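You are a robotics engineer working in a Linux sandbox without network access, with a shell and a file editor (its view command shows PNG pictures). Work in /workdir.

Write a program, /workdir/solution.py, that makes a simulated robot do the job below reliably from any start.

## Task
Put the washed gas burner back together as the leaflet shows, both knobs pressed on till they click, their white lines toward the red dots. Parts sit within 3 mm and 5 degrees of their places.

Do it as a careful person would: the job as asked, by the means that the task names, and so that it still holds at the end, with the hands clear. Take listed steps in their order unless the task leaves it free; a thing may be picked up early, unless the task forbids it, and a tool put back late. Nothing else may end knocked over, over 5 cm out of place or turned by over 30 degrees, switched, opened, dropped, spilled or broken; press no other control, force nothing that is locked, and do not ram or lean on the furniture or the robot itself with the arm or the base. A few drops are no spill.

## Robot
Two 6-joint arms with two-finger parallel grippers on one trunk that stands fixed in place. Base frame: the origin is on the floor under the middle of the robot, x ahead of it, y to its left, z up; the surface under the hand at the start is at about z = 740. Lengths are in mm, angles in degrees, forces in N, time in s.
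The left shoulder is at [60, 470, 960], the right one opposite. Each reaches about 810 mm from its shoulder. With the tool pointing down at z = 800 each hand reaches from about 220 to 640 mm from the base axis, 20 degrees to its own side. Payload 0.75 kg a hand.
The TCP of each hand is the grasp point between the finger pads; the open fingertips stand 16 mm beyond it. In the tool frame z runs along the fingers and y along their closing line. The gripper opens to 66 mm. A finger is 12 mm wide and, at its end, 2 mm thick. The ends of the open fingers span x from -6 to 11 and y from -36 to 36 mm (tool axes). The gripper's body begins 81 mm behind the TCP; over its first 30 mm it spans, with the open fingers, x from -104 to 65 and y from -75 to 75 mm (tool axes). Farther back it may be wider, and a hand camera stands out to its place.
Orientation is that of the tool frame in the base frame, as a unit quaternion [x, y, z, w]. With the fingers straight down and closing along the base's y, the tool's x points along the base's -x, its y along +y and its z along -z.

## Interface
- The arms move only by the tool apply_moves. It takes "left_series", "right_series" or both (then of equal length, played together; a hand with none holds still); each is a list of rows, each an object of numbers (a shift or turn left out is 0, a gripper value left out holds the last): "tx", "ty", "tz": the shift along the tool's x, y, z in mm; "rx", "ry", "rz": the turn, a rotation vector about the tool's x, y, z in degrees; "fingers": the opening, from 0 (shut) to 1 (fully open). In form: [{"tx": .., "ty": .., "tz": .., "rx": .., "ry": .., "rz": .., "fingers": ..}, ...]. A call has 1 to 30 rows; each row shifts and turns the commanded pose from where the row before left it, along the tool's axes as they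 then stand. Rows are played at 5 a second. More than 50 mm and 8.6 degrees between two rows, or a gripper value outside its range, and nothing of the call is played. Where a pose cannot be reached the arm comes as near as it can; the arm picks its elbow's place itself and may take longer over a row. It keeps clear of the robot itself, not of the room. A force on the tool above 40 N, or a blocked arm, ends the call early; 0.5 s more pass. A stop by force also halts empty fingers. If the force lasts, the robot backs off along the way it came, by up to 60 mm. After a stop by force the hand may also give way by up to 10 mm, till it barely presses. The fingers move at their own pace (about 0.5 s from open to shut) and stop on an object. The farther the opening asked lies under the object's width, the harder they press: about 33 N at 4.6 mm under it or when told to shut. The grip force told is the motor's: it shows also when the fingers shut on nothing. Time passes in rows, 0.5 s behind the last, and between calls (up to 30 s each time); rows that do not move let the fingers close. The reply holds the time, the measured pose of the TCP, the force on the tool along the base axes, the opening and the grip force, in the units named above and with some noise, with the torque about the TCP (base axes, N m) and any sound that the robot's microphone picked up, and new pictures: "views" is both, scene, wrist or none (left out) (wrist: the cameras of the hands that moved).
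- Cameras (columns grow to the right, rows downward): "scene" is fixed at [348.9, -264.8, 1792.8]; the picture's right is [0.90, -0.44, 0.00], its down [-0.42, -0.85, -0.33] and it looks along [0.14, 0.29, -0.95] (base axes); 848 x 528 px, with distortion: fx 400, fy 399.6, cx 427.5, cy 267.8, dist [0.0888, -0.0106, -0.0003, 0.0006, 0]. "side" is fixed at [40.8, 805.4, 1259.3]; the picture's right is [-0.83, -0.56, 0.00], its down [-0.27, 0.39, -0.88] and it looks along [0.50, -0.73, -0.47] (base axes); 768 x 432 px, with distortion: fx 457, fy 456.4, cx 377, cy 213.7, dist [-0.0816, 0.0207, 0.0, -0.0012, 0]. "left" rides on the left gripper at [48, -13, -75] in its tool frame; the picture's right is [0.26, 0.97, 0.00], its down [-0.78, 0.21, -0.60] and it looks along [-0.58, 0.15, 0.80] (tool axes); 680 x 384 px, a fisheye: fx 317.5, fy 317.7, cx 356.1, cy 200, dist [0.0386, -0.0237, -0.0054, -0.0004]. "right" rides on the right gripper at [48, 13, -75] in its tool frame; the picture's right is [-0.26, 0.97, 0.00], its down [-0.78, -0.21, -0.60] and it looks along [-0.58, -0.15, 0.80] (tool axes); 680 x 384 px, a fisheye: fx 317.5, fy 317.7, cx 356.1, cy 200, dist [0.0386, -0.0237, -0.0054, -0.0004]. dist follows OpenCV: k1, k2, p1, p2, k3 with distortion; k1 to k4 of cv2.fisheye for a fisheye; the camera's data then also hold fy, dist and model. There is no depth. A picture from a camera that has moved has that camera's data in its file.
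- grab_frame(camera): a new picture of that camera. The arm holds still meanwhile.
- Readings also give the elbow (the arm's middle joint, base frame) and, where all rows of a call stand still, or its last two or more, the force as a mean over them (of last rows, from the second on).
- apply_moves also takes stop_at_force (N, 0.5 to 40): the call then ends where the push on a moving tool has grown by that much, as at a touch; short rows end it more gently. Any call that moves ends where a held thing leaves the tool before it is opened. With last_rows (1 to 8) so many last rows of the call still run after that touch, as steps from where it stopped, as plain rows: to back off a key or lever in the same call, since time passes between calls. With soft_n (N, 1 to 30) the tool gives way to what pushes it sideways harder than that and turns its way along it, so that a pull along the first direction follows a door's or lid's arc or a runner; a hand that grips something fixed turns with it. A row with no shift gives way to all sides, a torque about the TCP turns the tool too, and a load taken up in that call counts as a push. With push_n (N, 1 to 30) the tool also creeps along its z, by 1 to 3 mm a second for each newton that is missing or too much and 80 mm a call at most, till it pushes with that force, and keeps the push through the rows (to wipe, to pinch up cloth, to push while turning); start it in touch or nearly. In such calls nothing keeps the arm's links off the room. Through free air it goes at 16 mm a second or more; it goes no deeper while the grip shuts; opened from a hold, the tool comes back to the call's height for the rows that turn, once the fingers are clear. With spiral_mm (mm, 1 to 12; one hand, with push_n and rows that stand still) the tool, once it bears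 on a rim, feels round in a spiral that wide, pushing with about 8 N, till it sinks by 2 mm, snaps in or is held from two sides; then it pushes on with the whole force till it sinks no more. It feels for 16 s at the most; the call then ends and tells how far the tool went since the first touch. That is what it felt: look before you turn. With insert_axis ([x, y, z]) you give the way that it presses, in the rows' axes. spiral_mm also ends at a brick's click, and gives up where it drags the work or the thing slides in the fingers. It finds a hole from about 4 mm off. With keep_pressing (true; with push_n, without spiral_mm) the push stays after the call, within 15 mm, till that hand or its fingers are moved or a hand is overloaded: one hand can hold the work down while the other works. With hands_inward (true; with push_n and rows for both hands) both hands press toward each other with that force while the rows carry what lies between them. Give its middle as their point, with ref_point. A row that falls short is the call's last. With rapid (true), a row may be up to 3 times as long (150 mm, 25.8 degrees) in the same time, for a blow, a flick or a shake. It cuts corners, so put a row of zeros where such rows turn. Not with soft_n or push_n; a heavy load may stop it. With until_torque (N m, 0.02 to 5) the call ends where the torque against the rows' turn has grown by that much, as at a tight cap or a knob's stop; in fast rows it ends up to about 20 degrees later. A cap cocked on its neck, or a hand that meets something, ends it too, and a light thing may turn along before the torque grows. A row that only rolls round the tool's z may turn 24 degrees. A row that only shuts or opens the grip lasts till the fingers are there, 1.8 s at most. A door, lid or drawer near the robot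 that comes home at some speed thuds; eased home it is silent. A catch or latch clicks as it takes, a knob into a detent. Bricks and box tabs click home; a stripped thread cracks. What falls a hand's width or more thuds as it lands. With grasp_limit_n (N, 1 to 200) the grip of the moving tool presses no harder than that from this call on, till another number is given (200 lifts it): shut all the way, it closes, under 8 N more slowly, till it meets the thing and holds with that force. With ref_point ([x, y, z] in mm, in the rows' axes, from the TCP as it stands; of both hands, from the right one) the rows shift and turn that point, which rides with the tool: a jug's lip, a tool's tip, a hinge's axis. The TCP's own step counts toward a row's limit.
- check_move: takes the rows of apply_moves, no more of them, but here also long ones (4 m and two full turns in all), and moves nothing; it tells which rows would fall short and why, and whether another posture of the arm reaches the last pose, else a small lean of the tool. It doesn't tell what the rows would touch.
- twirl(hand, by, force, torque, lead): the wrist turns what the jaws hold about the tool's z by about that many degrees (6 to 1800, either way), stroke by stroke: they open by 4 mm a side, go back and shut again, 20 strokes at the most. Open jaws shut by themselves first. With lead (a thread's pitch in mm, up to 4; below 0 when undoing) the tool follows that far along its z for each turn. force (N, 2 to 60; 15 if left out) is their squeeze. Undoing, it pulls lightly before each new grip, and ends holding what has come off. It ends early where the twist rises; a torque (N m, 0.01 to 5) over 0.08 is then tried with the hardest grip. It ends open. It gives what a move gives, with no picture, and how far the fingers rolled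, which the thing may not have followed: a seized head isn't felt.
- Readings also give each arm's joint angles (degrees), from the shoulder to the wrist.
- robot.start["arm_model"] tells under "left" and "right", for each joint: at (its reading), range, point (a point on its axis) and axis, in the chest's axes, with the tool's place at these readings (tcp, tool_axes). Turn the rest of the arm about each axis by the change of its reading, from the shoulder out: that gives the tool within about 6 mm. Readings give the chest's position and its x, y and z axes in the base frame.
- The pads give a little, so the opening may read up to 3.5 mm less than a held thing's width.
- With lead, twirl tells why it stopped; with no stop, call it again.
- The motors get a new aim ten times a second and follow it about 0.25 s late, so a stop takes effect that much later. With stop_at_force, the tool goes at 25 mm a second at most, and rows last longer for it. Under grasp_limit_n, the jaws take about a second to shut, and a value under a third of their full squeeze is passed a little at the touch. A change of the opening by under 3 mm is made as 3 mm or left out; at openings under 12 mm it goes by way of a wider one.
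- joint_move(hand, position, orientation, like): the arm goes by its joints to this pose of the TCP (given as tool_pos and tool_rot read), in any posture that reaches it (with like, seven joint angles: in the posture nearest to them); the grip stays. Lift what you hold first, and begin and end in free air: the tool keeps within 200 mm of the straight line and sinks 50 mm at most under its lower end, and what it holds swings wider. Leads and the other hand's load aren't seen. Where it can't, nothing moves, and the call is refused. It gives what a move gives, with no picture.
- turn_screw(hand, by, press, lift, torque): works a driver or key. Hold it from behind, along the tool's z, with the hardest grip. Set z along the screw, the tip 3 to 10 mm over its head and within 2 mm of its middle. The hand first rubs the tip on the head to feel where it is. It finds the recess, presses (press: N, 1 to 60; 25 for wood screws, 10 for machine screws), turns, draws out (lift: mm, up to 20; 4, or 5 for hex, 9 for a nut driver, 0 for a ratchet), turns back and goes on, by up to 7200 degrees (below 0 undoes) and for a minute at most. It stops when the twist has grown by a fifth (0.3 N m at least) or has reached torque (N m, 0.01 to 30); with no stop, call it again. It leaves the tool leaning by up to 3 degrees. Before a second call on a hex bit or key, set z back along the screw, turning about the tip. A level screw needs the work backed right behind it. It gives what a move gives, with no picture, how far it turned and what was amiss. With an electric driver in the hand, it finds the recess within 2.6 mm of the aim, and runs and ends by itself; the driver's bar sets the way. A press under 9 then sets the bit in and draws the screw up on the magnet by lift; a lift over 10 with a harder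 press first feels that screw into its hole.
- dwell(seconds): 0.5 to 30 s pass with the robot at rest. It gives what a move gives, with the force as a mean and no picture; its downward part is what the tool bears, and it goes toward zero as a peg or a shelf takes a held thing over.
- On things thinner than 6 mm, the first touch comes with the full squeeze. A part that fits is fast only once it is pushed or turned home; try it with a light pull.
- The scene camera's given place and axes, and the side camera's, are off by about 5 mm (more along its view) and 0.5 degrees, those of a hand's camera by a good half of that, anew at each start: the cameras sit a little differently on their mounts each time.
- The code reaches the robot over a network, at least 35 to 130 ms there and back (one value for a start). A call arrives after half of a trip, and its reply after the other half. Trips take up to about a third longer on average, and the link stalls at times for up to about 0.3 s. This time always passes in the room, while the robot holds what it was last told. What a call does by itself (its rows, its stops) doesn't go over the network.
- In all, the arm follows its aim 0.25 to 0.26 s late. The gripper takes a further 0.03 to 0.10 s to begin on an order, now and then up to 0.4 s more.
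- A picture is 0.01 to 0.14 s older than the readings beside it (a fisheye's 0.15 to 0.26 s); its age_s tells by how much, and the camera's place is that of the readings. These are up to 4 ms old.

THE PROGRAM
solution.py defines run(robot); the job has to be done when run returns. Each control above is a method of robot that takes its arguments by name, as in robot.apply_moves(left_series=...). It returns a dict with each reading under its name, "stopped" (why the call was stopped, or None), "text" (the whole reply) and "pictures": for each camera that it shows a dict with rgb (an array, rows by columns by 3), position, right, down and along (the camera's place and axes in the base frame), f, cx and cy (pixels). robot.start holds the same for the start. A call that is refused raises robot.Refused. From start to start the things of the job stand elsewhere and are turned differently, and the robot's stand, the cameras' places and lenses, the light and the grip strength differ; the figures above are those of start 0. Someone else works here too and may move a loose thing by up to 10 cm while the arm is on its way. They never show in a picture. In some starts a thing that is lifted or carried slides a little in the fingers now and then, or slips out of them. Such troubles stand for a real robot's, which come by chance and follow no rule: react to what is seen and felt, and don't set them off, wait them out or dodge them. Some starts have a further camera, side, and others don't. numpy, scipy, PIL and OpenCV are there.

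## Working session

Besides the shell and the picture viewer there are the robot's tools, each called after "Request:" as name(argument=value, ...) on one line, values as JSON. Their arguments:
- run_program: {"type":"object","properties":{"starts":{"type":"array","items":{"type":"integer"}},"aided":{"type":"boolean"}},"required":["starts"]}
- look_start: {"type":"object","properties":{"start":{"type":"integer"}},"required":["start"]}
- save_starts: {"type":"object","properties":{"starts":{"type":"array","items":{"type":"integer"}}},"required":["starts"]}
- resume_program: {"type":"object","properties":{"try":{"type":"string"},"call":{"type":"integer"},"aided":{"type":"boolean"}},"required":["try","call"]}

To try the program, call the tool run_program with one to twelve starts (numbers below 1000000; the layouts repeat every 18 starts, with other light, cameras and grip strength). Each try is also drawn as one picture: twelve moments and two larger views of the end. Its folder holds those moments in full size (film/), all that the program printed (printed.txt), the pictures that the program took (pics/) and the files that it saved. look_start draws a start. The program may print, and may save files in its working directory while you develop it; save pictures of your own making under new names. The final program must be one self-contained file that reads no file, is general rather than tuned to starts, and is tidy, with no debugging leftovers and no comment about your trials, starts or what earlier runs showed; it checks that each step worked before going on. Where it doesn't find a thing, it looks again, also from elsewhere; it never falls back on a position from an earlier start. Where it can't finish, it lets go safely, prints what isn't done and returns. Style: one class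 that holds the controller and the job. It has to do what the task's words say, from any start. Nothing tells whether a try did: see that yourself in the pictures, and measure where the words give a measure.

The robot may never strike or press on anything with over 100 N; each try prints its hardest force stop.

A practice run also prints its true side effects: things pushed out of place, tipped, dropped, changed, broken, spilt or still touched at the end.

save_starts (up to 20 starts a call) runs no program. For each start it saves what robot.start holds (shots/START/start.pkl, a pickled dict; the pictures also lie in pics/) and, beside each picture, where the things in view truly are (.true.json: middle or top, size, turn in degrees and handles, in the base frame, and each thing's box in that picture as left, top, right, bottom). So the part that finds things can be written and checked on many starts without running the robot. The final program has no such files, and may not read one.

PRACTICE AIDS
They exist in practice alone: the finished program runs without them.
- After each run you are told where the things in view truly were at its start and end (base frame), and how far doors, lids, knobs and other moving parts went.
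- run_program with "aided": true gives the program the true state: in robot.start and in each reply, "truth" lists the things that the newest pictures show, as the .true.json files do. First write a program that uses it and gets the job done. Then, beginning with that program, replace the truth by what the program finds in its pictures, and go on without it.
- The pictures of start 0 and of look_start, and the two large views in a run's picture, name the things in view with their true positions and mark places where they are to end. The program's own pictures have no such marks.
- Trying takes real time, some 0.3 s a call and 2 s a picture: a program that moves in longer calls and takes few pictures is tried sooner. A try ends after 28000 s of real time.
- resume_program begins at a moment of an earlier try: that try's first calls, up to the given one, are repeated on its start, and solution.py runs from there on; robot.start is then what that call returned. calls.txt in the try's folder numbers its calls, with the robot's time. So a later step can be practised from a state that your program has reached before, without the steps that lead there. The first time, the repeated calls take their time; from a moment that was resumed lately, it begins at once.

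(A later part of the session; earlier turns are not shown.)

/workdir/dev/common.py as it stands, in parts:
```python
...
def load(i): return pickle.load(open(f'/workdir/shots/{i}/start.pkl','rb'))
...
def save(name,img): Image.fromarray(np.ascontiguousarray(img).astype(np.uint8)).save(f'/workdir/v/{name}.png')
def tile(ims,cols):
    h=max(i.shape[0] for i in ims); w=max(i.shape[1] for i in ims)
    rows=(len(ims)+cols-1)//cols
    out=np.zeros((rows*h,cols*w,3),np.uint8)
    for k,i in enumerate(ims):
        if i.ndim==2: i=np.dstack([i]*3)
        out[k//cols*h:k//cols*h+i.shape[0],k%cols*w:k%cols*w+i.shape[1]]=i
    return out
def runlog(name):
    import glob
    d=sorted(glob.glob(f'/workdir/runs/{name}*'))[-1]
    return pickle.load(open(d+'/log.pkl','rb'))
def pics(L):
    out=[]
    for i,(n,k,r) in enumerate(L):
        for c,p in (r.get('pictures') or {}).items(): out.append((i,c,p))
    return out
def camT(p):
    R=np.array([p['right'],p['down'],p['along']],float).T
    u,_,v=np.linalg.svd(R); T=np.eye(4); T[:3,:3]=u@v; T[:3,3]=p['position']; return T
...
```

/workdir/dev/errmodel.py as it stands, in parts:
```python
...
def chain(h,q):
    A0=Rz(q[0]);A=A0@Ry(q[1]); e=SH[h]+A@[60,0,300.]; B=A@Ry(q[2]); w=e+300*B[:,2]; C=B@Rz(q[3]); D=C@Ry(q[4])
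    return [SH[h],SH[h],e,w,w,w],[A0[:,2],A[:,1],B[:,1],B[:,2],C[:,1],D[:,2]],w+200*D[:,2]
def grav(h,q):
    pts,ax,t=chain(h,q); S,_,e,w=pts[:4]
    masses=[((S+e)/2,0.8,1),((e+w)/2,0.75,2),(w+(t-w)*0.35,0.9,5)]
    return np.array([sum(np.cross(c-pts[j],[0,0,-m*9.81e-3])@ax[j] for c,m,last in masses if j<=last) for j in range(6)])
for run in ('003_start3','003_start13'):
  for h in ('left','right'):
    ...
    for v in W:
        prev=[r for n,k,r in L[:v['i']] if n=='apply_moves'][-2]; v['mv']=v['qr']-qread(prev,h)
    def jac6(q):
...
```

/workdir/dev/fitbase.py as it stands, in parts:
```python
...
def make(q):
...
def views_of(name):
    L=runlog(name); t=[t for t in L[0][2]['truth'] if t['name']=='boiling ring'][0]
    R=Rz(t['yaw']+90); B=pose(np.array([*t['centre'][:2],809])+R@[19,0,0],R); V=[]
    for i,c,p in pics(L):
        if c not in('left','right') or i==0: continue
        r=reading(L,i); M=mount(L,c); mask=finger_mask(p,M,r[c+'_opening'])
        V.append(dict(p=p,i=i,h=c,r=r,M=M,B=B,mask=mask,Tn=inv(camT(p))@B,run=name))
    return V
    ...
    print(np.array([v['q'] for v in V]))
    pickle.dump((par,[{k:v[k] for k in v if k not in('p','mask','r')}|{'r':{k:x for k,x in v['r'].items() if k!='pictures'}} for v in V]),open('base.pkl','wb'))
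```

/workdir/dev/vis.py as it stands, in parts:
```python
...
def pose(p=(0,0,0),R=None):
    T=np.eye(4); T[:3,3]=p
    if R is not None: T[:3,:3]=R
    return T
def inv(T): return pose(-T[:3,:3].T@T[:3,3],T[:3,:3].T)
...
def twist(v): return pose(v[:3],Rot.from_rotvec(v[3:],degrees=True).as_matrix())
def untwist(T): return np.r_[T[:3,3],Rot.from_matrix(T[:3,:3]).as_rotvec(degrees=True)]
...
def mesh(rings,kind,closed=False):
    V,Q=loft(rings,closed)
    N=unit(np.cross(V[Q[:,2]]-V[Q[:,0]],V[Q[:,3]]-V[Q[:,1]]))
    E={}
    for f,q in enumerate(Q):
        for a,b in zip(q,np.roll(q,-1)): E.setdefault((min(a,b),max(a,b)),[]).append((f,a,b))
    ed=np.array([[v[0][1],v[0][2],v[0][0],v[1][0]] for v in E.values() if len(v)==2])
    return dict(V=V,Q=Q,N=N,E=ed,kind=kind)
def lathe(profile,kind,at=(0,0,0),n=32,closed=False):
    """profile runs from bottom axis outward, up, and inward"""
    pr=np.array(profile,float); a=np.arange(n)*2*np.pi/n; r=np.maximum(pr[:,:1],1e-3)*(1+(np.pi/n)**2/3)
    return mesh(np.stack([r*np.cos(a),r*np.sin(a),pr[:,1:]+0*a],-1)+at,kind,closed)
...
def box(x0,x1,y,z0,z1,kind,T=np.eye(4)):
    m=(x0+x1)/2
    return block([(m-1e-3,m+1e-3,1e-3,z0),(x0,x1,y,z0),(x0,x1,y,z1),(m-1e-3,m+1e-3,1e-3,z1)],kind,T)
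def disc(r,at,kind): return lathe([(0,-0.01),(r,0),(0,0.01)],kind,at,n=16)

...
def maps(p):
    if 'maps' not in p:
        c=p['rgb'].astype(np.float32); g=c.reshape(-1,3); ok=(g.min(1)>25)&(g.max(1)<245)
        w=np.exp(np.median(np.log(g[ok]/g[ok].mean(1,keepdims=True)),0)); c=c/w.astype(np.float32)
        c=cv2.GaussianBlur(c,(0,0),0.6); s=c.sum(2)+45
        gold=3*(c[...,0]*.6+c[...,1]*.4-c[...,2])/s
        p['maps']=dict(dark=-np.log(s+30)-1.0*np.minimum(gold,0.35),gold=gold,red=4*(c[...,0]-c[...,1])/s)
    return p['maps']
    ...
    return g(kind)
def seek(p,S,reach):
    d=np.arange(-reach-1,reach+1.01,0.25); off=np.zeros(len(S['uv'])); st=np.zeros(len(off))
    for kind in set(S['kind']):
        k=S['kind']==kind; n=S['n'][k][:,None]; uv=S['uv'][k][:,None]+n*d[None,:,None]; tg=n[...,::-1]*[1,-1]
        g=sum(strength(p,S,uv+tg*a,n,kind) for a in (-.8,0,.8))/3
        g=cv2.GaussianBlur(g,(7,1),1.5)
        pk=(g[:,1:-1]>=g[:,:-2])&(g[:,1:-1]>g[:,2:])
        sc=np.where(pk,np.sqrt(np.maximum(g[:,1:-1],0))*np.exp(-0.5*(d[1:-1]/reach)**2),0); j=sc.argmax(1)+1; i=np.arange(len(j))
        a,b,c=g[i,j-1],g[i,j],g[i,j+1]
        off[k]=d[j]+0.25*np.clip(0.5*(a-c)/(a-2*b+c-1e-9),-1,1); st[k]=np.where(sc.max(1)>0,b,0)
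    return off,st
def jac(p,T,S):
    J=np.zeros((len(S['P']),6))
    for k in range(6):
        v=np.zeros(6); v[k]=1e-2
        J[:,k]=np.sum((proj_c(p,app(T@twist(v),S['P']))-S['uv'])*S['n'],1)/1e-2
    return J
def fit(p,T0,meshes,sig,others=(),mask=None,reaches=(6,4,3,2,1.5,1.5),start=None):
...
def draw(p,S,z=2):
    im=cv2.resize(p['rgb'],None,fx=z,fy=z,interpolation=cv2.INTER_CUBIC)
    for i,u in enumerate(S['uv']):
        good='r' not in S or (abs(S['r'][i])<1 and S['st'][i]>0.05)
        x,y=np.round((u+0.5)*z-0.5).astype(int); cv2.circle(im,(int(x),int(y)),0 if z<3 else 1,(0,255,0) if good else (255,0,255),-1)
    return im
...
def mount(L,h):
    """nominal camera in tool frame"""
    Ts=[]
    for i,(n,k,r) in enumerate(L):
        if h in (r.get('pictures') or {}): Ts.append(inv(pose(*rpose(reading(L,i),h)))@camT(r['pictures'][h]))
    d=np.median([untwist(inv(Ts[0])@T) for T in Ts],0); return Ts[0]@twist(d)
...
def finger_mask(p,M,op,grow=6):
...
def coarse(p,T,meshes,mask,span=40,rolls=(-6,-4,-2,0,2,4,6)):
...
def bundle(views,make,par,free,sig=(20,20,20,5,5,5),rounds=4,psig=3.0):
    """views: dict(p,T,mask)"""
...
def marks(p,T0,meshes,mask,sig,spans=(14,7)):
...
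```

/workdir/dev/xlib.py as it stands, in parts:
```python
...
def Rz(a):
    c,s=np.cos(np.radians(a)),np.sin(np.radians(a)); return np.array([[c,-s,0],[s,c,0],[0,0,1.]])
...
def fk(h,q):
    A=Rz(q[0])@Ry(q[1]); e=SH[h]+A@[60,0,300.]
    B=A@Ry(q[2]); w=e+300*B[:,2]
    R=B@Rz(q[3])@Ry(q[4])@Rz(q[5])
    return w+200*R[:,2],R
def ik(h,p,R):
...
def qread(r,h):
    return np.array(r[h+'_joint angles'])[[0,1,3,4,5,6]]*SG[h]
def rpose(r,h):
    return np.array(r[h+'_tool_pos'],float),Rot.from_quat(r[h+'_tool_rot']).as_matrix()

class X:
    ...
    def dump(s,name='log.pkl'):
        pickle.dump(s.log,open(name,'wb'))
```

```bash
cd /workdir/dev; cat > t1.py <<'EOF'
from fitbase import *
par,V0=pickle.load(open('base.pkl','rb'))
V=views_of('003_start3')+views_of('003_start13')
for v,w in zip(V,V0): v['T']=w['T']; v['q']=w['q']
W=[v for v in V if v['r'][v['h']+'_opening']>60 and v['q']>0.7][::2]
par.update(nr=3.3,sh=17)
bundle(W,make,par,[k for k in par if k not in('sr','ch')],rounds=6)
pickle.dump(par,open('basepar.pkl','wb'))
ims=[]
for v in (W[3],W[11],W[30]):
    im=draw(v['p'],v['S'],4)
    for m in (1,6,4):
        k=v['S']['M']==m
        if not k.any(): k=v['S']['M']==m+1
        if not k.any(): continue
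        c=(v['S']['uv'][k].mean(0)*4).astype(int); im2=np.pad(im,((150,150),(150,150),(0,0))); ims.append(im2[c[1]:c[1]+300,c[0]:c[0]+300][::-1,::-1])
save('a',tile(ims,4))
EOF
python3 t1.py | tail -2
```

```text
4 58 rms 0.21 q 0.85 sl=13.40 sw=7.87 sh=17.27 rx=-112.20 ry=56.04 rr=3.54 px=-140.80 pr=2.26 ph=13.89 dr=1.56 dd=28.71 ny=15.35 nr=3.19 nh=31.71 nb=20.74
5 58 rms 0.21 q 0.85 sl=13.40 sw=7.87 sh=17.30 rx=-112.20 ry=56.04 rr=3.54 px=-140.81 pr=2.25 ph=13.91 dr=1.56 dd=28.70 ny=15.34 nr=3.20 nh=31.73 nb=20.73
```

View /workdir/v/a.png

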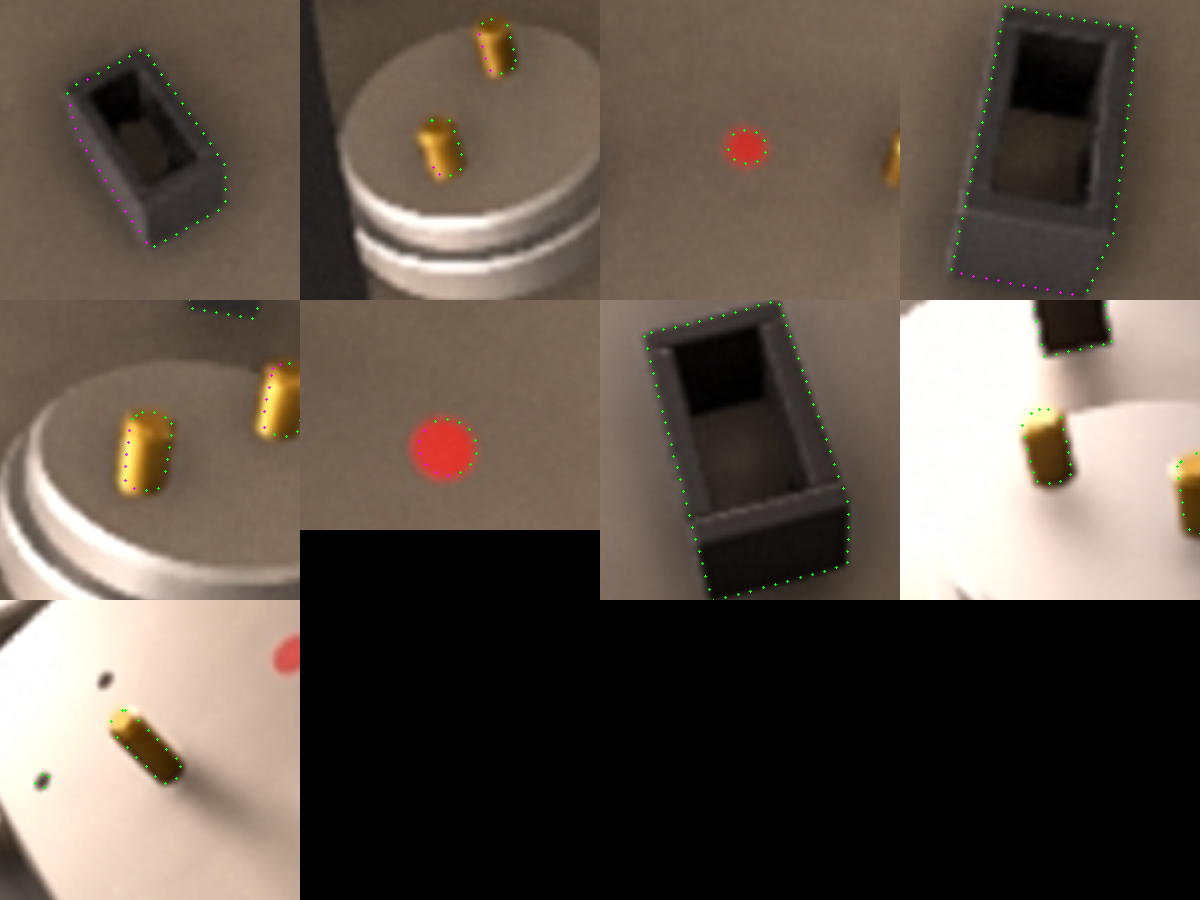

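```bash
cd /workdir/dev; python3 - <<'EOF'
s=open('vis.py').read()
a=s.index('def seek('); b=s.index('def jac(')
s=s[:a]+'''def ramp(x,a,b): return np.clip((x-a)/(b-a),0,1)
def seek(p,S,reach):
    mp=maps(p); d=np.arange(-reach-3,reach+3.01,0.25); n=S['n'][:,None]; tg=n[...,::-1]*[1,-1]
    uv=(S['uv'][:,None]+n*d[None,:,None]).astype(np.float32); tg=tg.astype(np.float32)
    c=sum(cv2.remap(mp['all'],uv+tg*a,None,cv2.INTER_CUBIC) for a in (-.8,0,.8))/3
    at=lambda x,k: x[:,10+k:x.shape[1]-10+k]
    d=d[10:-10]; rgb=c[...,:3]; hue=c[...,3]
    g=np.linalg.norm(at(rgb,-3)-at(rgb,3),axis=2)/(rgb.sum(2).mean(1,keepdims=True)*0.577+25)
    dark=-np.log(np.maximum(rgb.sum(2),0)+75)-np.minimum(hue,0.35); red=(rgb[...,0]-rgb[...,1])/(rgb.sum(2)+45)
    gates=dict(dark=0.25+0.75*ramp(at(dark,-5)-at(dark,5),-0.03,0.08),
               gold=ramp(at(hue,7),0.65,0.35)*(0.3+0.7*ramp(np.maximum(at(hue,-5),at(hue,-10))-at(hue,7),0,0.2)),
               red=ramp(at(red,-5)-at(red,5),0,0.04),
               white=ramp(at(dark,5)-at(dark,-5),0,0.2),
               steel=0.5+0.5*ramp(at(hue,5)-at(hue,-5),-0.02,0.06))
    gate=np.ones_like(g)
    for kind in gates: gate[S['kind']==kind]=gates[kind][S['kind']==kind]
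    pk=(g[:,1:-1]>=g[:,:-2])&(g[:,1:-1]>g[:,2:])
    sc=np.where(pk,np.sqrt(np.minimum(g[:,1:-1],0.35))*gate[:,1:-1]*np.exp(-0.5*(d[1:-1]/reach)**2),0); j=sc.argmax(1)+1; i=np.arange(len(j))
    a,b,c=g[i,j-1],g[i,j],g[i,j+1]
    return d[j]+0.25*np.clip(0.5*(a-c)/(a-2*b+c-1e-9),-1,1),np.where(sc.max(1)>0,b*gate[i,j],0)
'''+s[b:]
s=s.replace("gold=gold,red=","gold=gold,all=np.dstack([c,gold]).astype(np.float32),red=")
open('vis.py','w').write(s)
EOF
sed -i 's/par.update(nr=3.3,sh=17)/par.update(nr=4.3,sh=17.5,nh=32.5,pr=2.9,rr=4,ph=14.5,sw=7.9,ny=15.5,nb=20.5,ch=1)/; s/rounds=6/rounds=8/' t1.py; python3 t1.py | tail -3
```

```text
5 58 rms 0.23 q 0.92 sl=13.53 sw=7.97 sh=17.67 rx=-112.15 ry=56.13 rr=3.78 px=-140.74 pr=2.89 ph=14.01 dr=1.73 dd=28.69 ny=15.32 nr=3.78 nh=32.10 nb=20.57
6 58 rms 0.19 q 0.92 sl=13.52 sw=7.97 sh=17.69 rx=-112.15 ry=56.12 rr=3.78 px=-140.74 pr=2.89 ph=14.02 dr=1.73 dd=28.68 ny=15.32 nr=3.78 nh=32.10 nb=20.58
7 58 rms 0.19 q 0.92 sl=13.52 sw=7.97 sh=17.70 rx=-112.15 ry=56.12 rr=3.78 px=-140.74 pr=2.89 ph=14.01 dr=1.73 dd=28.68 ny=15.32 nr=3.78 nh=32.12 nb=20.59
```

View /workdir/v/a.png

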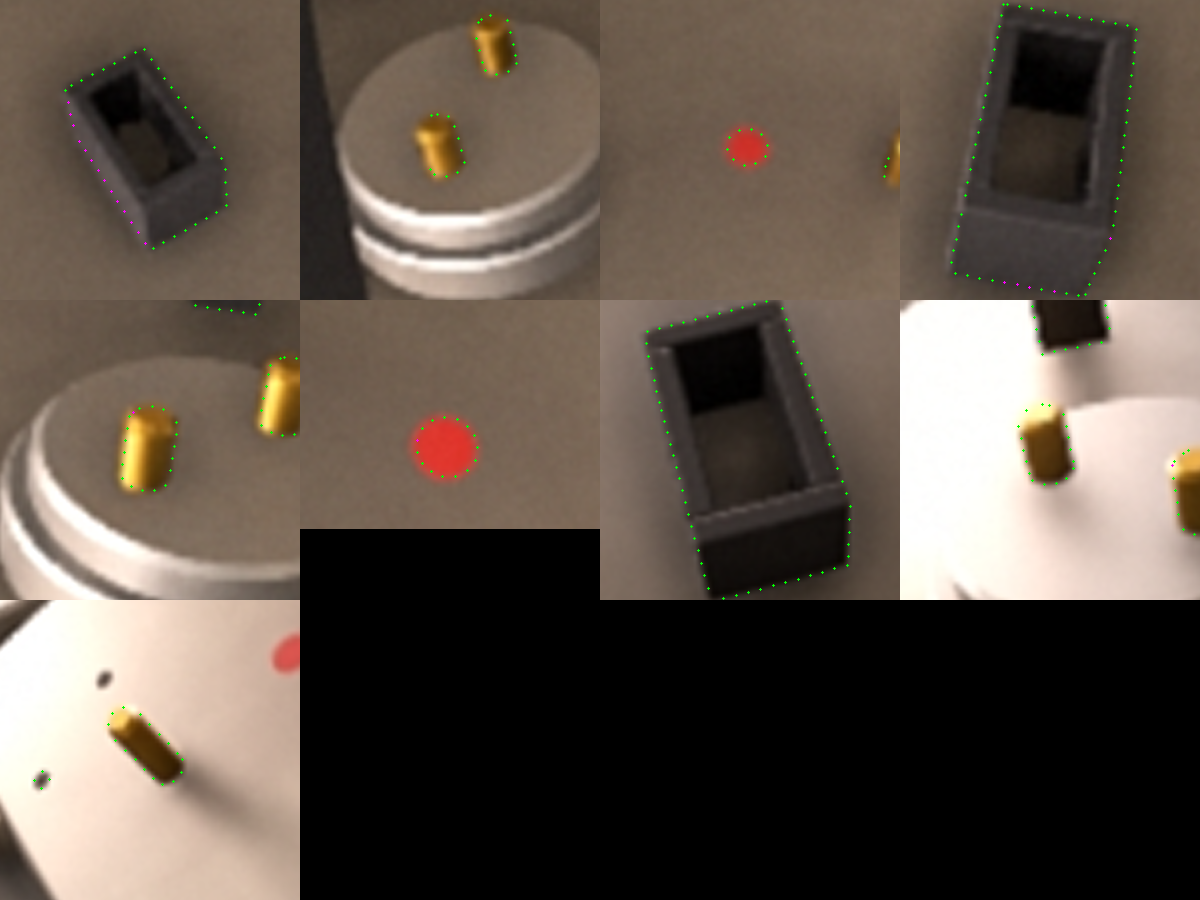

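```bash
cd /workdir/dev; cat > t2.py <<'EOF'
from fitbase import *
_,V0=pickle.load(open('base.pkl','rb'))
par={k:v*0.98 for k,v in pickle.load(open('basepar.pkl','rb')).items()}; print({k:round(v,2) for k,v in par.items()})
V=views_of('003_start3')+views_of('003_start13'); ms=make(par)
for v in V:
    T=coarse(v['p'],v['Tn'],ms,v['mask'],span=30,rolls=(-4,-2,0,2,4))
    T=marks(v['p'],T,ms,v['mask'],(15,15,15,4,4,4))
    v['T'],v['q'],v['S'],v['H']=fit(v['p'],T,ms,(10,10,10,3,3,3),mask=v['mask'],reaches=(3,2,1.5,1.5))
print(np.array([v['q'] for v in V]))
pickle.dump((par,[{k:v[k] for k in v if k not in('p','mask','r')}|{'r':{k:x for k,x in v['r'].items() if k!='pictures'}} for v in V]),open('base2.pkl','wb'))
EOF
python3 t2.py; cat > errmodel2.py <<'EOF'
exec(open('errmodel.py').read().split('for run in')[0].replace('base.pkl','base2.pkl'))
for run in ('003_start3','003_start13'):
  L=runlog(run)
  for h in ('left','right'):
    W=[v for v in V if v['run']==run and v['h']==h and v['q']>0.8]
    for v in W:
        v['C']=v['B']@inv(v['T']); v['tool']=pose(*rpose(v['r'],h)); v['qr']=qread(v['r'],h); v['g']=grav(h,v['qr'])
        v['tool']=camT(L[v['i']][2]['pictures'][h])@inv(v['M'])
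        prev=[r for n,k,r in L[:v['i']] if n=='apply_moves'][-2]; v['mv']=v['qr']-qread(prev,h)
        A=np.stack([untwist(inv(v['C']@inv(v['M']))@v['B']@inv(v['T']@twist(e*1e-3))@inv(v['M']))/1e-3 for e in np.eye(6)],1)
        v['cov']=A@np.linalg.inv(v['H']/0.5**2+np.eye(6)*1e-3)@A.T
        v['Wm']=np.linalg.inv(np.linalg.cholesky(v['cov']+np.diag([.3,.3,.3,.08,.08,.08])**2))
    def model(x,v,mode):
        dq=x[:6]+(mode>0)*x[27:33]*v['g']+(mode>1)*(x[6:12]*np.tanh(v['g']/0.03)+x[21:27]*np.tanh(v['mv']/0.3))
        T=pose(*fk(h,v['qr']+dq))@inv(pose(*fk(h,v['qr'])))@v['tool']
        return twist(np.r_[x[15:18],0,0,0])@T@twist(np.r_[x[12:15],x[18:21]])
    for mode in (0,1,2):
        raw=lambda x: np.array([untwist(inv(model(x,v,mode))@v['C']@inv(v['M'])) for v in W])
        def res(x):
            return np.r_[np.concatenate([v['Wm']@r for v,r in zip(W,raw(x))]),x[:6]/3,x[6:12]/1,x[12:15]/3,x[15:18]/2,x[18:21]/0.3,x[21:27]/1,x[27:33]/1]
        s=least_squares(res,np.zeros(33),loss='soft_l1'); x=s.x; r=raw(x)
        print(run,h,mode,len(W),'chi %.2f'%s.fun[:-33].std(),'rms',r.std(0),'off',x[:6],'mount',x[12:15],x[18:21],'base',x[15:18])
        if mode==2: print('     sag',x[27:33],'sign',x[6:12],'hyst',x[21:27],'meas sd',np.median([np.sqrt(np.diag(v['cov'])) for v in W],0))
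EOF
python3 errmodel2.py
```

```text
{'sr': 98.0, 'sl': np.float64(13.25), 'sw': np.float64(7.81), 'sh': np.float64(17.35), 'rx': np.float64(-109.91), 'ry': np.float64(55.0), 'rr': np.float64(3.7), 'px': np.float64(-137.93), 'pr': np.float64(2.83), 'ph': np.float64(13.73), 'dr': np.float64(1.69), 'dd': np.float64(28.11), 'ny': np.float64(15.02), 'nr': np.float64(3.7), 'nh': np.float64(31.48), 'nb': np.float64(20.18), 'ch': 0.98}
[0.93 0.87 0.88 0.89 0.84 0.86 0.59 0.89 0.91 0.91 0.96 0.95 0.92 0.94 0.97 0.94 0.94 0.94 0.93 0.95 0.93 0.91 0.93 0.94 0.95 0.9  0.93 0.92 0.9  0.93 0.93 0.91 0.88
 0.92 0.94 0.95 0.96 0.98 0.97 0.94 0.97 0.95 0.94 0.97 0.99 0.91 0.94 0.88 0.95 0.98 0.98 0.96 0.95 0.96 0.89 0.9  0.94 0.98 0.96 0.98 0.96 0.98 0.98 0.96 0.97 0.99
 0.97 0.96 0.89 0.92 0.95 0.96 0.96 0.95 0.96 0.94 0.96 0.98 0.98 0.95 0.86 0.82 0.86 0.83 0.84 0.82 0.6  0.85 0.75 0.78 0.74 0.75 0.65 0.69 0.76 0.83 0.89 0.73 0.81
 0.77 0.88 0.88 0.58 0.62 0.63 0.72 0.7  0.66 0.76 0.67 0.71 0.65 0.58 0.64 0.63 0.55 0.46 0.44 0.51 0.66 0.96 0.91 0.92 0.92 0.88 0.84 0.95 0.87 0.99 0.94 0.93 0.91
 0.96 0.93 0.77 0.86 0.93 0.9  0.89 0.99 0.97 0.86 0.93 0.9  0.92 0.92 0.91 0.89 0.93 0.96 0.93 0.91 0.92 0.93 0.92 0.93 0.94 0.94 0.75 0.94]
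003_start3 left 0 39 chi 0.69 rms [0.36 0.22 0.39 0.15 0.28 0.06] off [-0.84  0.24 -0.19  3.69  0.45 -1.34] mount [-6.58  1.35  2.73] [ 0.28 -0.28 -0.01] base [-0.63 -3.74 -1.38]
003_start3 left 1 39 chi 0.69 rms [0.36 0.23 0.38 0.15 0.28 0.06] off [-0.82  0.03 -0.18  3.69  0.49 -1.31] mount [-6.5   1.43  2.64] [ 0.29 -0.29 -0.02] base [-0.53 -4.27 -1.93]
003_start3 left 2 39 chi 0.67 rms [0.34 0.24 0.38 0.14 0.28 0.06] off [-0.83  0.02 -0.31  3.69  0.46 -1.33] mount [-6.5   1.39  2.62] [ 0.28 -0.28 -0.02] base [-0.4  -4.19 -1.86]
     sag [-0.    0.01  0.07 -0.12 -0.03  0.  ] sign [ 0.    0.   -0.03  0.02 -0.02 -0.  ] hyst [-0.   -0.02 -0.02 -0.01 -0.02  0.  ] meas sd [0.13 0.2  0.21 0.09 0.08 0.04]
003_start3 right 0 40 chi 0.72 rms [0.31 0.22 0.41 0.1  0.14 0.05] off [-0.32  0.03 -0.02  1.97 -2.53 -2.36] mount [-2.44 -0.2   2.79] [ 0.01 -0.45 -0.02] base [-6.   -4.59 -1.15]
003_start3 right 1 40 chi 0.70 rms [0.31 0.22 0.43 0.09 0.13 0.05] off [-0.35  0.01 -0.12  1.98 -2.5  -2.39] mount [-2.39 -0.29  1.93] [ 0.01 -0.43 -0.02] base [-5.93 -4.05 -2.15]
003_start3 right 2 40 chi 0.69 rms [0.3  0.21 0.44 0.1  0.13 0.04] off [-0.32 -0.   -0.11  1.98 -2.52 -2.37] mount [-2.4  -0.27  1.8 ] [ 0.01 -0.43 -0.02] base [-5.71 -4.15 -2.27]
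     sag [-0.   -0.01  0.05 -0.01 -0.37  0.  ] sign [-0.   -0.   -0.01 -0.02 -0.02 -0.  ] hyst [-0.   -0.01 -0.02 -0.01 -0.    0.01] meas sd [0.13 0.18 0.24 0.09 0.09 0.04]
003_start13 left 0 12 chi 0.72 rms [0.23 0.26 0.39 0.11 0.09 0.1 ] off [ 0.53  0.27 -0.19 -0.74  2.45  0.87] mount [-1.99  2.6   0.  ] [-0.36 -0.42  0.01] base [ 3.8   0.61 -0.47]
003_start13 left 1 12 chi 0.71 rms [0.23 0.28 0.35 0.12 0.08 0.1 ] off [ 0.55  0.64  0.02 -0.75  2.44  0.9 ] mount [-2.07  2.6   0.19] [-0.36 -0.42  0.01] base [3.31 0.9  0.37]
003_start13 left 2 12 chi 0.70 rms [0.21 0.32 0.34 0.12 0.08 0.1 ] off [ 0.6   0.68 -0.08 -0.77  2.44  0.95] mount [-2.07  2.64 -0.12] [-0.36 -0.4   0.01] base [2.82 0.8  0.27]
     sag [ 0.   -0.03 -0.08  0.08 -0.09  0.  ] sign [-0.    0.07 -0.01 -0.02  0.01 -0.  ] hyst [-0.01 -0.01 -0.03 -0.02 -0.05 -0.01] meas sd [0.16 0.29 0.3  0.13 0.08 0.05]
003_start13 right 0 38 chi 0.69 rms [0.29 0.23 0.43 0.09 0.13 0.04] off [ 0.23 -0.33  0.51  0.15  0.41 -0.87] mount [0.53 0.34 0.49] [-0.39 -0.25 -0.01] base [ 5.89 -1.92 -2.25]
003_start13 right 1 38 chi 0.68 rms [0.28 0.22 0.44 0.1  0.13 0.04] off [ 0.23 -0.39  0.35  0.15  0.4  -0.86] mount [0.54 0.38 0.42] [-0.4  -0.24 -0.01] base [ 6.08 -1.85 -2.52]
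003_start13 right 2 38 chi 0.68 rms [0.27 0.21 0.44 0.1  0.13 0.04] off [ 0.22 -0.38  0.29  0.15  0.4  -0.87] mount [0.56 0.39 0.39] [-0.4  -0.24 -0.01] base [ 6.1  -1.7  -2.54]
     sag [-0.    0.    0.07 -0.02 -0.14  0.  ] sign [ 0.   -0.04  0.03 -0.    0.02  0.  ] hyst [ 0.01 -0.01 -0.01  0.01 -0.02  0.01] meas sd [0.14 0.19 0.24 0.11 0.09 0.04]
```

```bash
cd /workdir/dev; cat > fric.py <<'EOF'
from common import *
from xlib import *
exec(open('errmodel.py').read().split('for run in')[0])
import matplotlib; matplotlib.use('Agg'); import matplotlib.pyplot as plt
EOF
python3 -c "import matplotlib; print(matplotlib.__version__)"; cat > fric.py <<'EOF'
exec(open('errmodel.py').read().split('for run in')[0])
for run in ('003_start3','003_start13','004'):
  L=runlog(run)
  for h in ('left','right'):
    rows=[];prev=None
    for i,(n,k,r) in enumerate(L):
        if 'cmd' in r and r['cmd'][0]==h:
            if 'short by' in r['text']: break
            qc=ik(h,*r['cmd'][1:]); qm=ik(h,*rpose(r,h))
            if qm is None: prev=None; continue
            if prev is not None and qm[2]>35: rows.append((qc-qm,qm-prev,grav(h,qm)))
            prev=qm
    lag,mv,g=[np.array(x) for x in zip(*rows)]
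    for name,sel in (('big',lambda j:np.abs(mv[:,j])>2),('small',lambda j:(np.abs(mv[:,j])>0.12)&(np.abs(mv).max(1)<3))):
        out=''
        for j in range(6):
            a=lag[sel(j)&(mv[:,j]>0),j]; b=lag[sel(j)&(mv[:,j]<0),j]
            if len(a) and len(b): out+=' | %5.2f(%.2f) %5.2f(%.2f)'%(a.mean(),a.std(),b.mean(),b.std())
            else: out+=' |'+' '*24
        print(run[-4:],h[0],name[:3],out)
L=runlog('003_start3'); h='right'
for i,(n,k,r) in enumerate(L[155:196]):
    if 'cmd' in r:
        qc=ik(h,*r['cmd'][1:]); qm=ik(h,*rpose(r,h)); print(r['cmd'][1],(qc-qm),qm)
EOF
python3 fric.py
```

```text
art3 l big  |  0.03(0.21)  0.02(0.22) |  0.38(0.39) -1.15(0.47) |  0.20(0.62) -0.52(0.75) |  0.17(0.23) -0.05(0.46) |  0.31(0.38)  0.03(0.53) |  0.32(0.29) -0.10(0.30)
art3 l sma  |  0.18(0.06) -0.12(0.04) |  0.53(0.25) -1.13(0.01) |  0.37(0.17) -0.64(0.19) |  0.27(0.02)  0.42(0.04) |  0.38(0.19)  0.03(0.07) |  0.19(0.15)  0.01(0.08)
art3 r big  | -0.01(0.19) -0.06(0.16) |  0.39(0.47) -0.95(0.23) | -0.05(0.37) -0.39(0.87) | -0.11(0.35) -0.19(0.29) |  0.37(0.60)  0.14(0.25) |  0.19(0.28) -0.09(0.20)
art3 r sma  |  0.15(0.02) -0.21(0.06) |  0.47(0.16) -1.33(0.00) |  0.36(0.21) -0.26(0.20) | -0.30(0.04) -0.05(0.03) |  0.01(0.12) -0.21(0.14) |  0.17(0.10)  0.06(0.19)
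rt13 l big  | -0.03(0.08) -0.07(0.15) |  0.19(0.36) -1.24(0.39) |  0.62(0.35) -0.00(0.61) |  0.05(0.21) -0.15(0.42) | -0.23(0.39) -0.46(0.27) |  0.38(0.27) -0.09(0.17)
rt13 l sma  |  0.15(0.02) -0.17(0.05) |  0.28(0.07) -1.38(0.05) |  0.62(0.24) -0.28(0.12) | -0.08(0.10) -0.01(0.11) | -0.17(0.09) -0.50(0.15) |  0.44(0.17)  0.30(0.26)
rt13 r big  | -0.02(0.08) -0.03(0.16) |  0.36(0.19) -0.88(0.44) |  0.35(0.28) -0.40(0.30) |  0.08(0.43) -0.16(0.26) |  0.14(0.24) -0.19(0.27) |  0.10(0.27) -0.21(0.33)
rt13 r sma  |  0.18(0.04) -0.14(0.06) |  0.44(0.12) -1.21(0.00) |  0.22(0.21) -0.50(0.19) | -0.30(0.06) -0.14(0.05) |  0.18(0.10) -0.22(0.13) |  0.06(0.10) -0.12(0.08)
004 l big  |  0.12(0.27) -0.18(0.15) |  0.26(0.21) -0.85(0.28) |  0.41(0.20) -0.44(0.29) |  0.74(0.54)  0.32(0.64) |  0.08(0.26) -0.24(0.27) |  0.03(0.35) -0.44(0.46)
004 l sma  |                         |                         |                         |                         |                         |                        
004 r big  |  0.03(0.13)  0.09(0.27) |  0.76(0.23) -0.51(0.37) | -0.19(0.66) -1.08(0.43) | -0.17(0.36) -0.24(0.78) |  0.48(0.34)  0.08(0.33) | -0.08(0.74) -0.23(0.35)
004 r sma  |                         |  0.56(0.08) -0.52(0.65) | -0.46(0.30) -0.56(0.29) | -0.57(0.30) -1.26(0.00) |  0.46(0.05)  0.13(0.00) |  0.82(0.00)  0.07(0.35)
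[430. -80. 950.] [ 0.38 -0.99 -0.06 -0.55  0.14  0.58] [46.29 28.32 73.43  0.08 64.15  1.24]
[430. -80. 900.] [ 0.34  0.74 -0.09 -0.24 -0.03  0.45] [46.33 29.23 78.93 -0.28 56.23  1.45]
[432. -80. 900.] [ 0.15  0.65 -0.47 -0.22  0.07  0.2 ] [46.35 29.59 78.85 -0.25 56.32  1.51]
[434. -80. 900.] [-0.    0.65 -0.68 -0.22  0.16  0.05] [46.33 29.85 78.6  -0.19 56.41  1.46]
[436. -80. 900.] [-0.11  0.54 -0.42 -0.22  0.03  0.09] [46.27 30.24 77.88 -0.14 56.74  1.22]
[438. -80. 900.] [-0.16  0.35 -0.08 -0.07 -0.18 -0.07] [46.15 30.69 77.08 -0.24 57.15  1.19]
[440. -80. 900.] [-0.15  0.38 -0.36 -0.07  0.06 -0.06] [45.97 30.93 76.88 -0.18 57.1   0.99]
[438. -80. 900.] [ 0.02  0.1   0.14 -0.13 -0.15  0.14] [45.97 30.95 76.86 -0.18 57.11  0.98]
[436. -80. 900.] [ 0.16 -0.17  0.56 -0.15 -0.29  0.19] [46.   30.94 76.91 -0.21 57.06  1.13]
[434. -80. 900.] [ 0.19 -0.34  0.35 -0.09 -0.07  0.18] [46.14 30.84 77.57 -0.32 56.64  1.33]
[432. -80. 900.] [ 0.11 -0.71  0.39 -0.21 -0.31  0.12] [46.39 30.95 77.99 -0.25 56.7   1.59]
[430. -80. 900.] [ 0.22 -0.86  0.42 -0.3  -0.3   0.27] [46.45 30.84 78.41 -0.22 56.5   1.63]
[428. -80. 900.] [ 0.15 -1.08  0.21 -0.29 -0.12  0.29] [46.69 30.79 79.07 -0.29 56.14  1.81]
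[430. -80. 900.] [-0.07 -0.86 -0.12 -0.1  -0.07 -0.01] [46.73 30.83 78.96 -0.42 56.27  1.91]
[430. -78. 900.] [ 0.13 -0.51 -0.37 -0.29  0.13  0.27] [46.7  30.76 78.72 -0.28 56.27  1.81]
[430. -76. 900.] [ 0.2  -0.28 -0.11 -0.31 -0.09  0.24] [46.79 30.82 77.98 -0.31 56.69  2.02]
[430. -74. 900.] [ 0.13  0.08 -0.35 -0.33  0.05  0.34] [47.02 30.75 77.73 -0.34 56.76  2.1 ]
[430. -72. 900.] [ 0.16  0.27 -0.01 -0.27 -0.12  0.23] [47.15 30.84 76.89 -0.44 57.14  2.38]
[430. -70. 900.] [ 0.14  0.22  0.01 -0.27 -0.09  0.21] [47.32 31.17 76.38 -0.49 57.32  2.58]
[430. -72. 900.] [-0.02 -0.07  0.5  -0.22 -0.29  0.04] [47.32 31.18 76.39 -0.49 57.31  2.58]
[430. -74. 900.] [-0.15 -0.29  0.61 -0.13 -0.33 -0.03] [47.3  31.12 76.77 -0.54 57.14  2.47]
[430. -76. 900.] [-0.24 -0.61  0.61 -0.09 -0.27 -0.13] [47.23 31.14 77.26 -0.53 56.88  2.39]
[430. -78. 900.] [-0.28 -0.84  0.45 -0.02 -0.3  -0.11] [47.11 31.09 77.9  -0.55 56.7   2.19]
[430. -80. 900.] [-0.26 -1.08  0.45  0.   -0.32 -0.14] [46.93 31.05 78.39 -0.52 56.52  2.04]
[430. -82. 900.] [-0.35 -1.29  0.63  0.04 -0.54 -0.24] [46.85 30.99 78.68 -0.51 56.54  1.96]
[430. -80. 900.] [-0.15 -0.92  0.02 -0.09 -0.14  0.01] [46.82 30.9  78.82 -0.43 56.34  1.89]
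[430. -80. 902.] [-0.15 -1.03 -0.14 -0.09  0.12  0.01] [46.82 30.88 78.79 -0.43 56.39  1.89]
[430. -80. 904.] [-0.15 -1.19 -0.23 -0.07  0.12  0.  ] [46.82 30.91 78.7  -0.44 56.71  1.89]
[430. -80. 906.] [-0.18 -1.34 -0.29  0.    0.17 -0.07] [46.85 30.94 78.56 -0.52 56.96  1.96]
[430. -80. 908.] [-0.13 -1.33 -0.27 -0.07  0.04  0.02] [46.8  30.8  78.36 -0.45 57.41  1.87]Traceback (most recent call last):
  File "<string>", line 1, in <module>
    import matplotlib; print(matplotlib.__version__)
    ^^^^^^^^^^^^^^^^^
ModuleNotFoundError: No module named 'matplotlib'
```

```bash
cd /workdir/dev; cat > stiff.py <<'EOF'
exec(open('errmodel.py').read().split('for run in')[0])
for run in ('003_start3','003_start13'):
  L=runlog(run)
  for h in ('left','right'):
    rows=[]
    for i,(n,k,r) in enumerate(L):
        if 'cmd' in r and r['cmd'][0]==h:
            qc=ik(h,*r['cmd'][1:]); qm=qread(r,h); pts,ax,t=chain(h,qm)
            tau=np.array([np.cross(t-pts[j],r[h+'_contact_force'])@ax[j]/1000+ax[j]@r[h+'_moment'] for j in range(6)])
            if qm[2]>35: rows.append((qc-ik(h,*rpose(r,h)),tau,grav(h,qm)))
    lag,tau,g=[np.array(x) for x in zip(*rows)]
    out=''
    for j in range(6):
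        c=np.polyfit(lag[:,j],tau[:,j],1); c2=np.polyfit(tau[:,j],lag[:,j],1); out+=' | k %.2f/%.2f z %.2f sd %.2f'%(-c[0],-1/c2[0],c2[1],tau[:,j].std())
    print(run[-3:],h[0],out)
EOF
python3 stiff.py
cat > fitparts.py <<'EOF'
from common import *
from vis import *
import sys
np.set_printoptions(precision=2,suppress=True,linewidth=170)
def slab(outline,half,kind):
    """outline: list of (left point, right point) pairs in (x,z), bottom to top"""
    rings=[]
    for (a,b),y in zip(outline,half):
        rings.append([[a[0],-y,a[1]],[b[0],-y,b[1]],[b[0],y,b[1]],[a[0],y,a[1]]])
    r=np.array(rings,float); r=np.concatenate([[r[0].mean(0)+(r[0]-r[0].mean(0))*1e-3],r,[r[-1].mean(0)+(r[-1]-r[-1].mean(0))*1e-3]])
    return mesh(r,kind)
PAR={'drip bowl':dict(rh=36,t=2,rb=64,e=1.5,ri=73),
'mixer tube':dict(R=8,H=22,c=0.7),
'burner head':dict(rs=33,zf=32,tf=3,rr=33,zr=41,rp=12,c=1,rd=42,dd=3.5,a=0),
'flame ring':dict(ri=33.5,rt=47,zc=9,H=13),
'burner crown':dict(H=26,c=0.8),
'burner cap':dict(rs=12,z0=7,c=1.5,c2=1.5),
'gas knob':dict(zs=4,rb=15.5,rt=15,c=1,l0=1,l1=14,w=1.5),
'pan prong':dict(w=10,t=4.5,za=73,zt=80,ze=89,xk=3,zc=87,xc=4,hl=14,hw=8,hh=18)}
def make(name,q):
    if name=='drip bowl': return [lathe([(q['rh'],0),(q['rb'],0),(75,17-q['e']),(75,17),(q['ri'],17),(q['rb']-1,q['t']),(q['rh'],q['t'])],'dark',n=48,closed=True)]
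    if name=='mixer tube': return [lathe([(0,0),(q['R']-q['c'],0),(q['R'],q['c']),(q['R'],22-q['c']),(q['R']-q['c'],22),(0,22)],'gold',n=24)]
    if name=='burner head':
        z=q['zf']+q['tf']
        return [lathe([(0,0),(q['rs'],0),(q['rs'],q['zf']),(50,q['zf']),(50,z),(q['rr'],z),(q['rr'],q['zr']-1),(q['rr']-1,q['zr']),(q['rr']-3,q['zr']),(q['rr']-4,q['zr']-1),(q['rr']-4,z),(q['rp'],z),(q['rp'],53-q['c']),(q['rp']-q['c'],53),(0,53)],'steel',n=40)]+[disc(q['dd'],Rz(q['a']+a)@[q['rd'],0,z+0.1],'dark') for a in range(0,360,60)]
    if name=='flame ring': return [lathe([(q['ri'],0),(51,0),(51,q['zc']),(q['rt'],q['H']),(q['ri'],q['H'])],'gold',n=48,closed=True)]
    if name=='burner crown': return [lathe([(0,0),(19,0),(19,q['H']-q['c']),(19-q['c'],q['H']),(0,q['H'])],'gold')]
    if name=='burner cap': return [lathe([(0,0),(q['rs'],0),(q['rs'],q['z0']),(22-q['c2'],q['z0']),(22,q['z0']+q['c2']),(22,16-q['c']),(22-q['c'],16),(0,16)],'dark')]
    if name=='gas knob': return [lathe([(0,0),(19,0),(19,q['zs']),(q['rb'],q['zs']+1),(q['rt'],24-q['c']),(q['rt']-q['c'],24),(0,24)],'dark'),box(q['l0'],q['l1'],q['w'],24,24.15,'white',pose(R=Rz(90)))]
    if name=='pan prong':
        w=q['w']
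        return [slab([((-w,0),(w,0)),((-w,q['za']),(w,q['za'])),((-w,q['za']+.01),(w,q['zc'])),((-q['xk'],q['za']+8),(q['xc'],93)),((-w-.01,q['za']+.02),(-q['xk'],93)),((w-66,q['zt']),(w-66,q['ze']))][:2]+[((-w,q['za']+.01),(w,q['zc'])),((-w,q['za']+.02),(q['xc'],93)),((-w-.01,q['za']+.03),(-w,q['zk'] if 'zk' in q else 92)),((w-66,q['zt']),(w-66,q['ze']))],[q['t']]*6,'dark'),box(-q['hl'],q['hl'],q['hw'],-1,q['hh'],None)]
if __name__=='__main__':
    L=runlog('004'); TH=L[0][2]['truth']; P=[p for p in pics(L) if p[0]>0]
    use={'drip bowl':[(10,0),(11,0),(12,0)],'mixer tube':[(13,0),(14,0),(15,1),(16,1)],'burner head':[(17,0),(18,0),(19,0)],'flame ring':[(25,0),(26,0),(27,0)],'burner crown':[(28,0),(29,0),(30,0),(27,0),(32,0),(33,0)],'burner cap':[(30,0),(31,0),(32,0)],'gas knob':[(13,1),(14,1),(17,0),(17,1),(19,0)],'pan prong':[(33,0),(34,0),(35,0),(36,0),(37,0),(33,2),(34,2)]}
    ims=[]
    for name in use:
        if len(sys.argv)>1 and not any(a in name for a in sys.argv[1:]): continue
        V=[]; par=PAR[name]
        for j,k in use[name]:
            i,c,p=P[j]; t=[t for t in TH if t['name']==name][k]; R=Rz(t['yaw'])
            O=pose(np.array([*t['centre'][:2],744])+(R@[23,0,0] if 'prong' in name else 0),R)
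            mask=finger_mask(p,mount(L,c),66,3); ms=make(name,par)
            T=coarse(p,inv(camT(p))@O,ms,mask,span=44,rolls=(0,))
            T,q,S,H=fit(p,T,ms,(10,10,10,2,2,5),mask=mask,reaches=(8,6,4,3))
            V.append(dict(p=p,T=T,T0=T,mask=mask,sig=(10,10,10,1,1,3)))
        print(name,end=' ')
        import io,contextlib
        f=io.StringIO()
        with contextlib.redirect_stdout(f): bundle(V,lambda q:make(name,q),par,[k for k in par if k not in('hl','hw','hh')],rounds=8,psig=1.0)
        print(f.getvalue().split('\n')[-2],[round(v['q'],2) for v in V])
        for v in V[:2] if len(sys.argv)<2 else V:
            uv=v['S']['uv']
            if len(uv)==0: continue
            c=(uv.max(0)+uv.min(0))/2; r=(uv.max(0)-uv.min(0)).max()/2+10; im=np.pad(draw(v['p'],v['S'],4),((600,600),(600,600),(0,0))); a=((c-r)*4+600).astype(int); b=((c+r)*4+600).astype(int)
            ims.append(cv2.resize(im[a[1]:b[1],a[0]:b[0]][::-1,::-1],(330,330),interpolation=cv2.INTER_AREA))
    save('a',tile(ims,4))
EOF
python3 fitparts.py
```

```text
rt3 l  | k 0.30/13.42 z 0.00 sd 0.34 | k -0.14/-10.39 z -0.26 sd 0.83 | k 2.43/6.48 z -0.12 sd 2.27 | k 0.12/1.75 z 0.22 sd 0.12 | k -2.11/-9.98 z 0.18 sd 1.60 | k -0.01/-2.07 z 0.09 sd 0.03
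rt3 r  | k 0.49/11.51 z -0.03 sd 0.42 | k 0.18/8.84 z -0.32 sd 0.86 | k 1.54/10.24 z -0.06 sd 2.15 | k 0.04/7.98 z -0.16 sd 0.13 | k -0.23/-63.09 z 0.05 sd 1.46 | k -0.02/-0.98 z 0.07 sd 0.03
t13 l  | k 0.32/27.44 z -0.03 sd 0.39 | k -0.20/-8.00 z -0.50 sd 0.85 | k 3.61/6.48 z 0.26 sd 2.25 | k 0.01/24.71 z 0.00 sd 0.12 | k -2.25/-14.44 z -0.34 sd 1.56 | k -0.02/-0.66 z 0.24 sd 0.03
t13 r  | k 0.57/11.36 z 0.03 sd 0.35 | k 0.01/221.28 z -0.49 sd 0.89 | k 4.09/6.64 z -0.11 sd 2.26 | k 0.01/25.05 z -0.14 sd 0.09 | k -2.91/-9.83 z -0.02 sd 1.43 | k -0.02/-0.57 z -0.00 sd 0.03
drip bowl 7 3 rms 0.19 q 0.85 rh=35.54 t=2.41 rb=62.75 e=1.38 ri=73.00 [np.float64(0.99), np.float64(0.59), np.float64(0.98)]
mixer tube 7 4 rms 0.18 q 0.96 R=7.79 H=22.00 c=0.42 [np.float64(0.96), np.float64(0.97), np.float64(0.96), np.float64(0.93)]
burner head 7 3 rms 0.20 q 0.83 rs=32.82 zf=34.69 tf=0.61 rr=33.00 zr=41.00 rp=12.13 c=0.87 rd=41.26 dd=3.73 a=0.05 [np.float64(0.96), np.float64(0.63), np.float64(0.9)]
flame ring 7 3 rms 0.20 q 0.94 ri=33.28 rt=46.85 zc=7.69 H=12.41 [np.float64(0.94), np.float64(0.96), np.float64(0.92)]
burner crown 7 6 rms 0.19 q 0.96 H=25.91 c=0.33 [np.float64(0.97), np.float64(0.92), np.float64(0.9), np.float64(1.0), np.float64(0.96), np.float64(1.0)]
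burner cap 7 3 rms 0.17 q 0.88 rs=11.17 z0=7.86 c=1.73 c2=0.06 [np.float64(0.95), np.float64(0.9), np.float64(0.8)]Traceback (most recent call last):
  File "/workdir/dev/fitparts.py", line 44, in <module>
    T=coarse(p,inv(camT(p))@O,ms,mask,span=44,rolls=(0,))
  File "/workdir/dev/vis.py", line 191, in coarse
    tot+=(np.clip(strength(p,S,uv,3*n,kind),-0.4,0.4)*(1-samp(mask,uv))).sum(1)*(3 if kind=='red' else 1)
                  ~~~~~~~~^^^^^^^^^^^^^^^^^
  File "/workdir/dev/vis.py", line 104, in strength
    return g(kind)
  File "/workdir/dev/vis.py", line 101, in <lambda>
    g=lambda k: samp(mp[k],uv-0.7*n)-samp(mp[k],uv+0.7*n)
                     ~~^^^
KeyError: np.str_('white')
```

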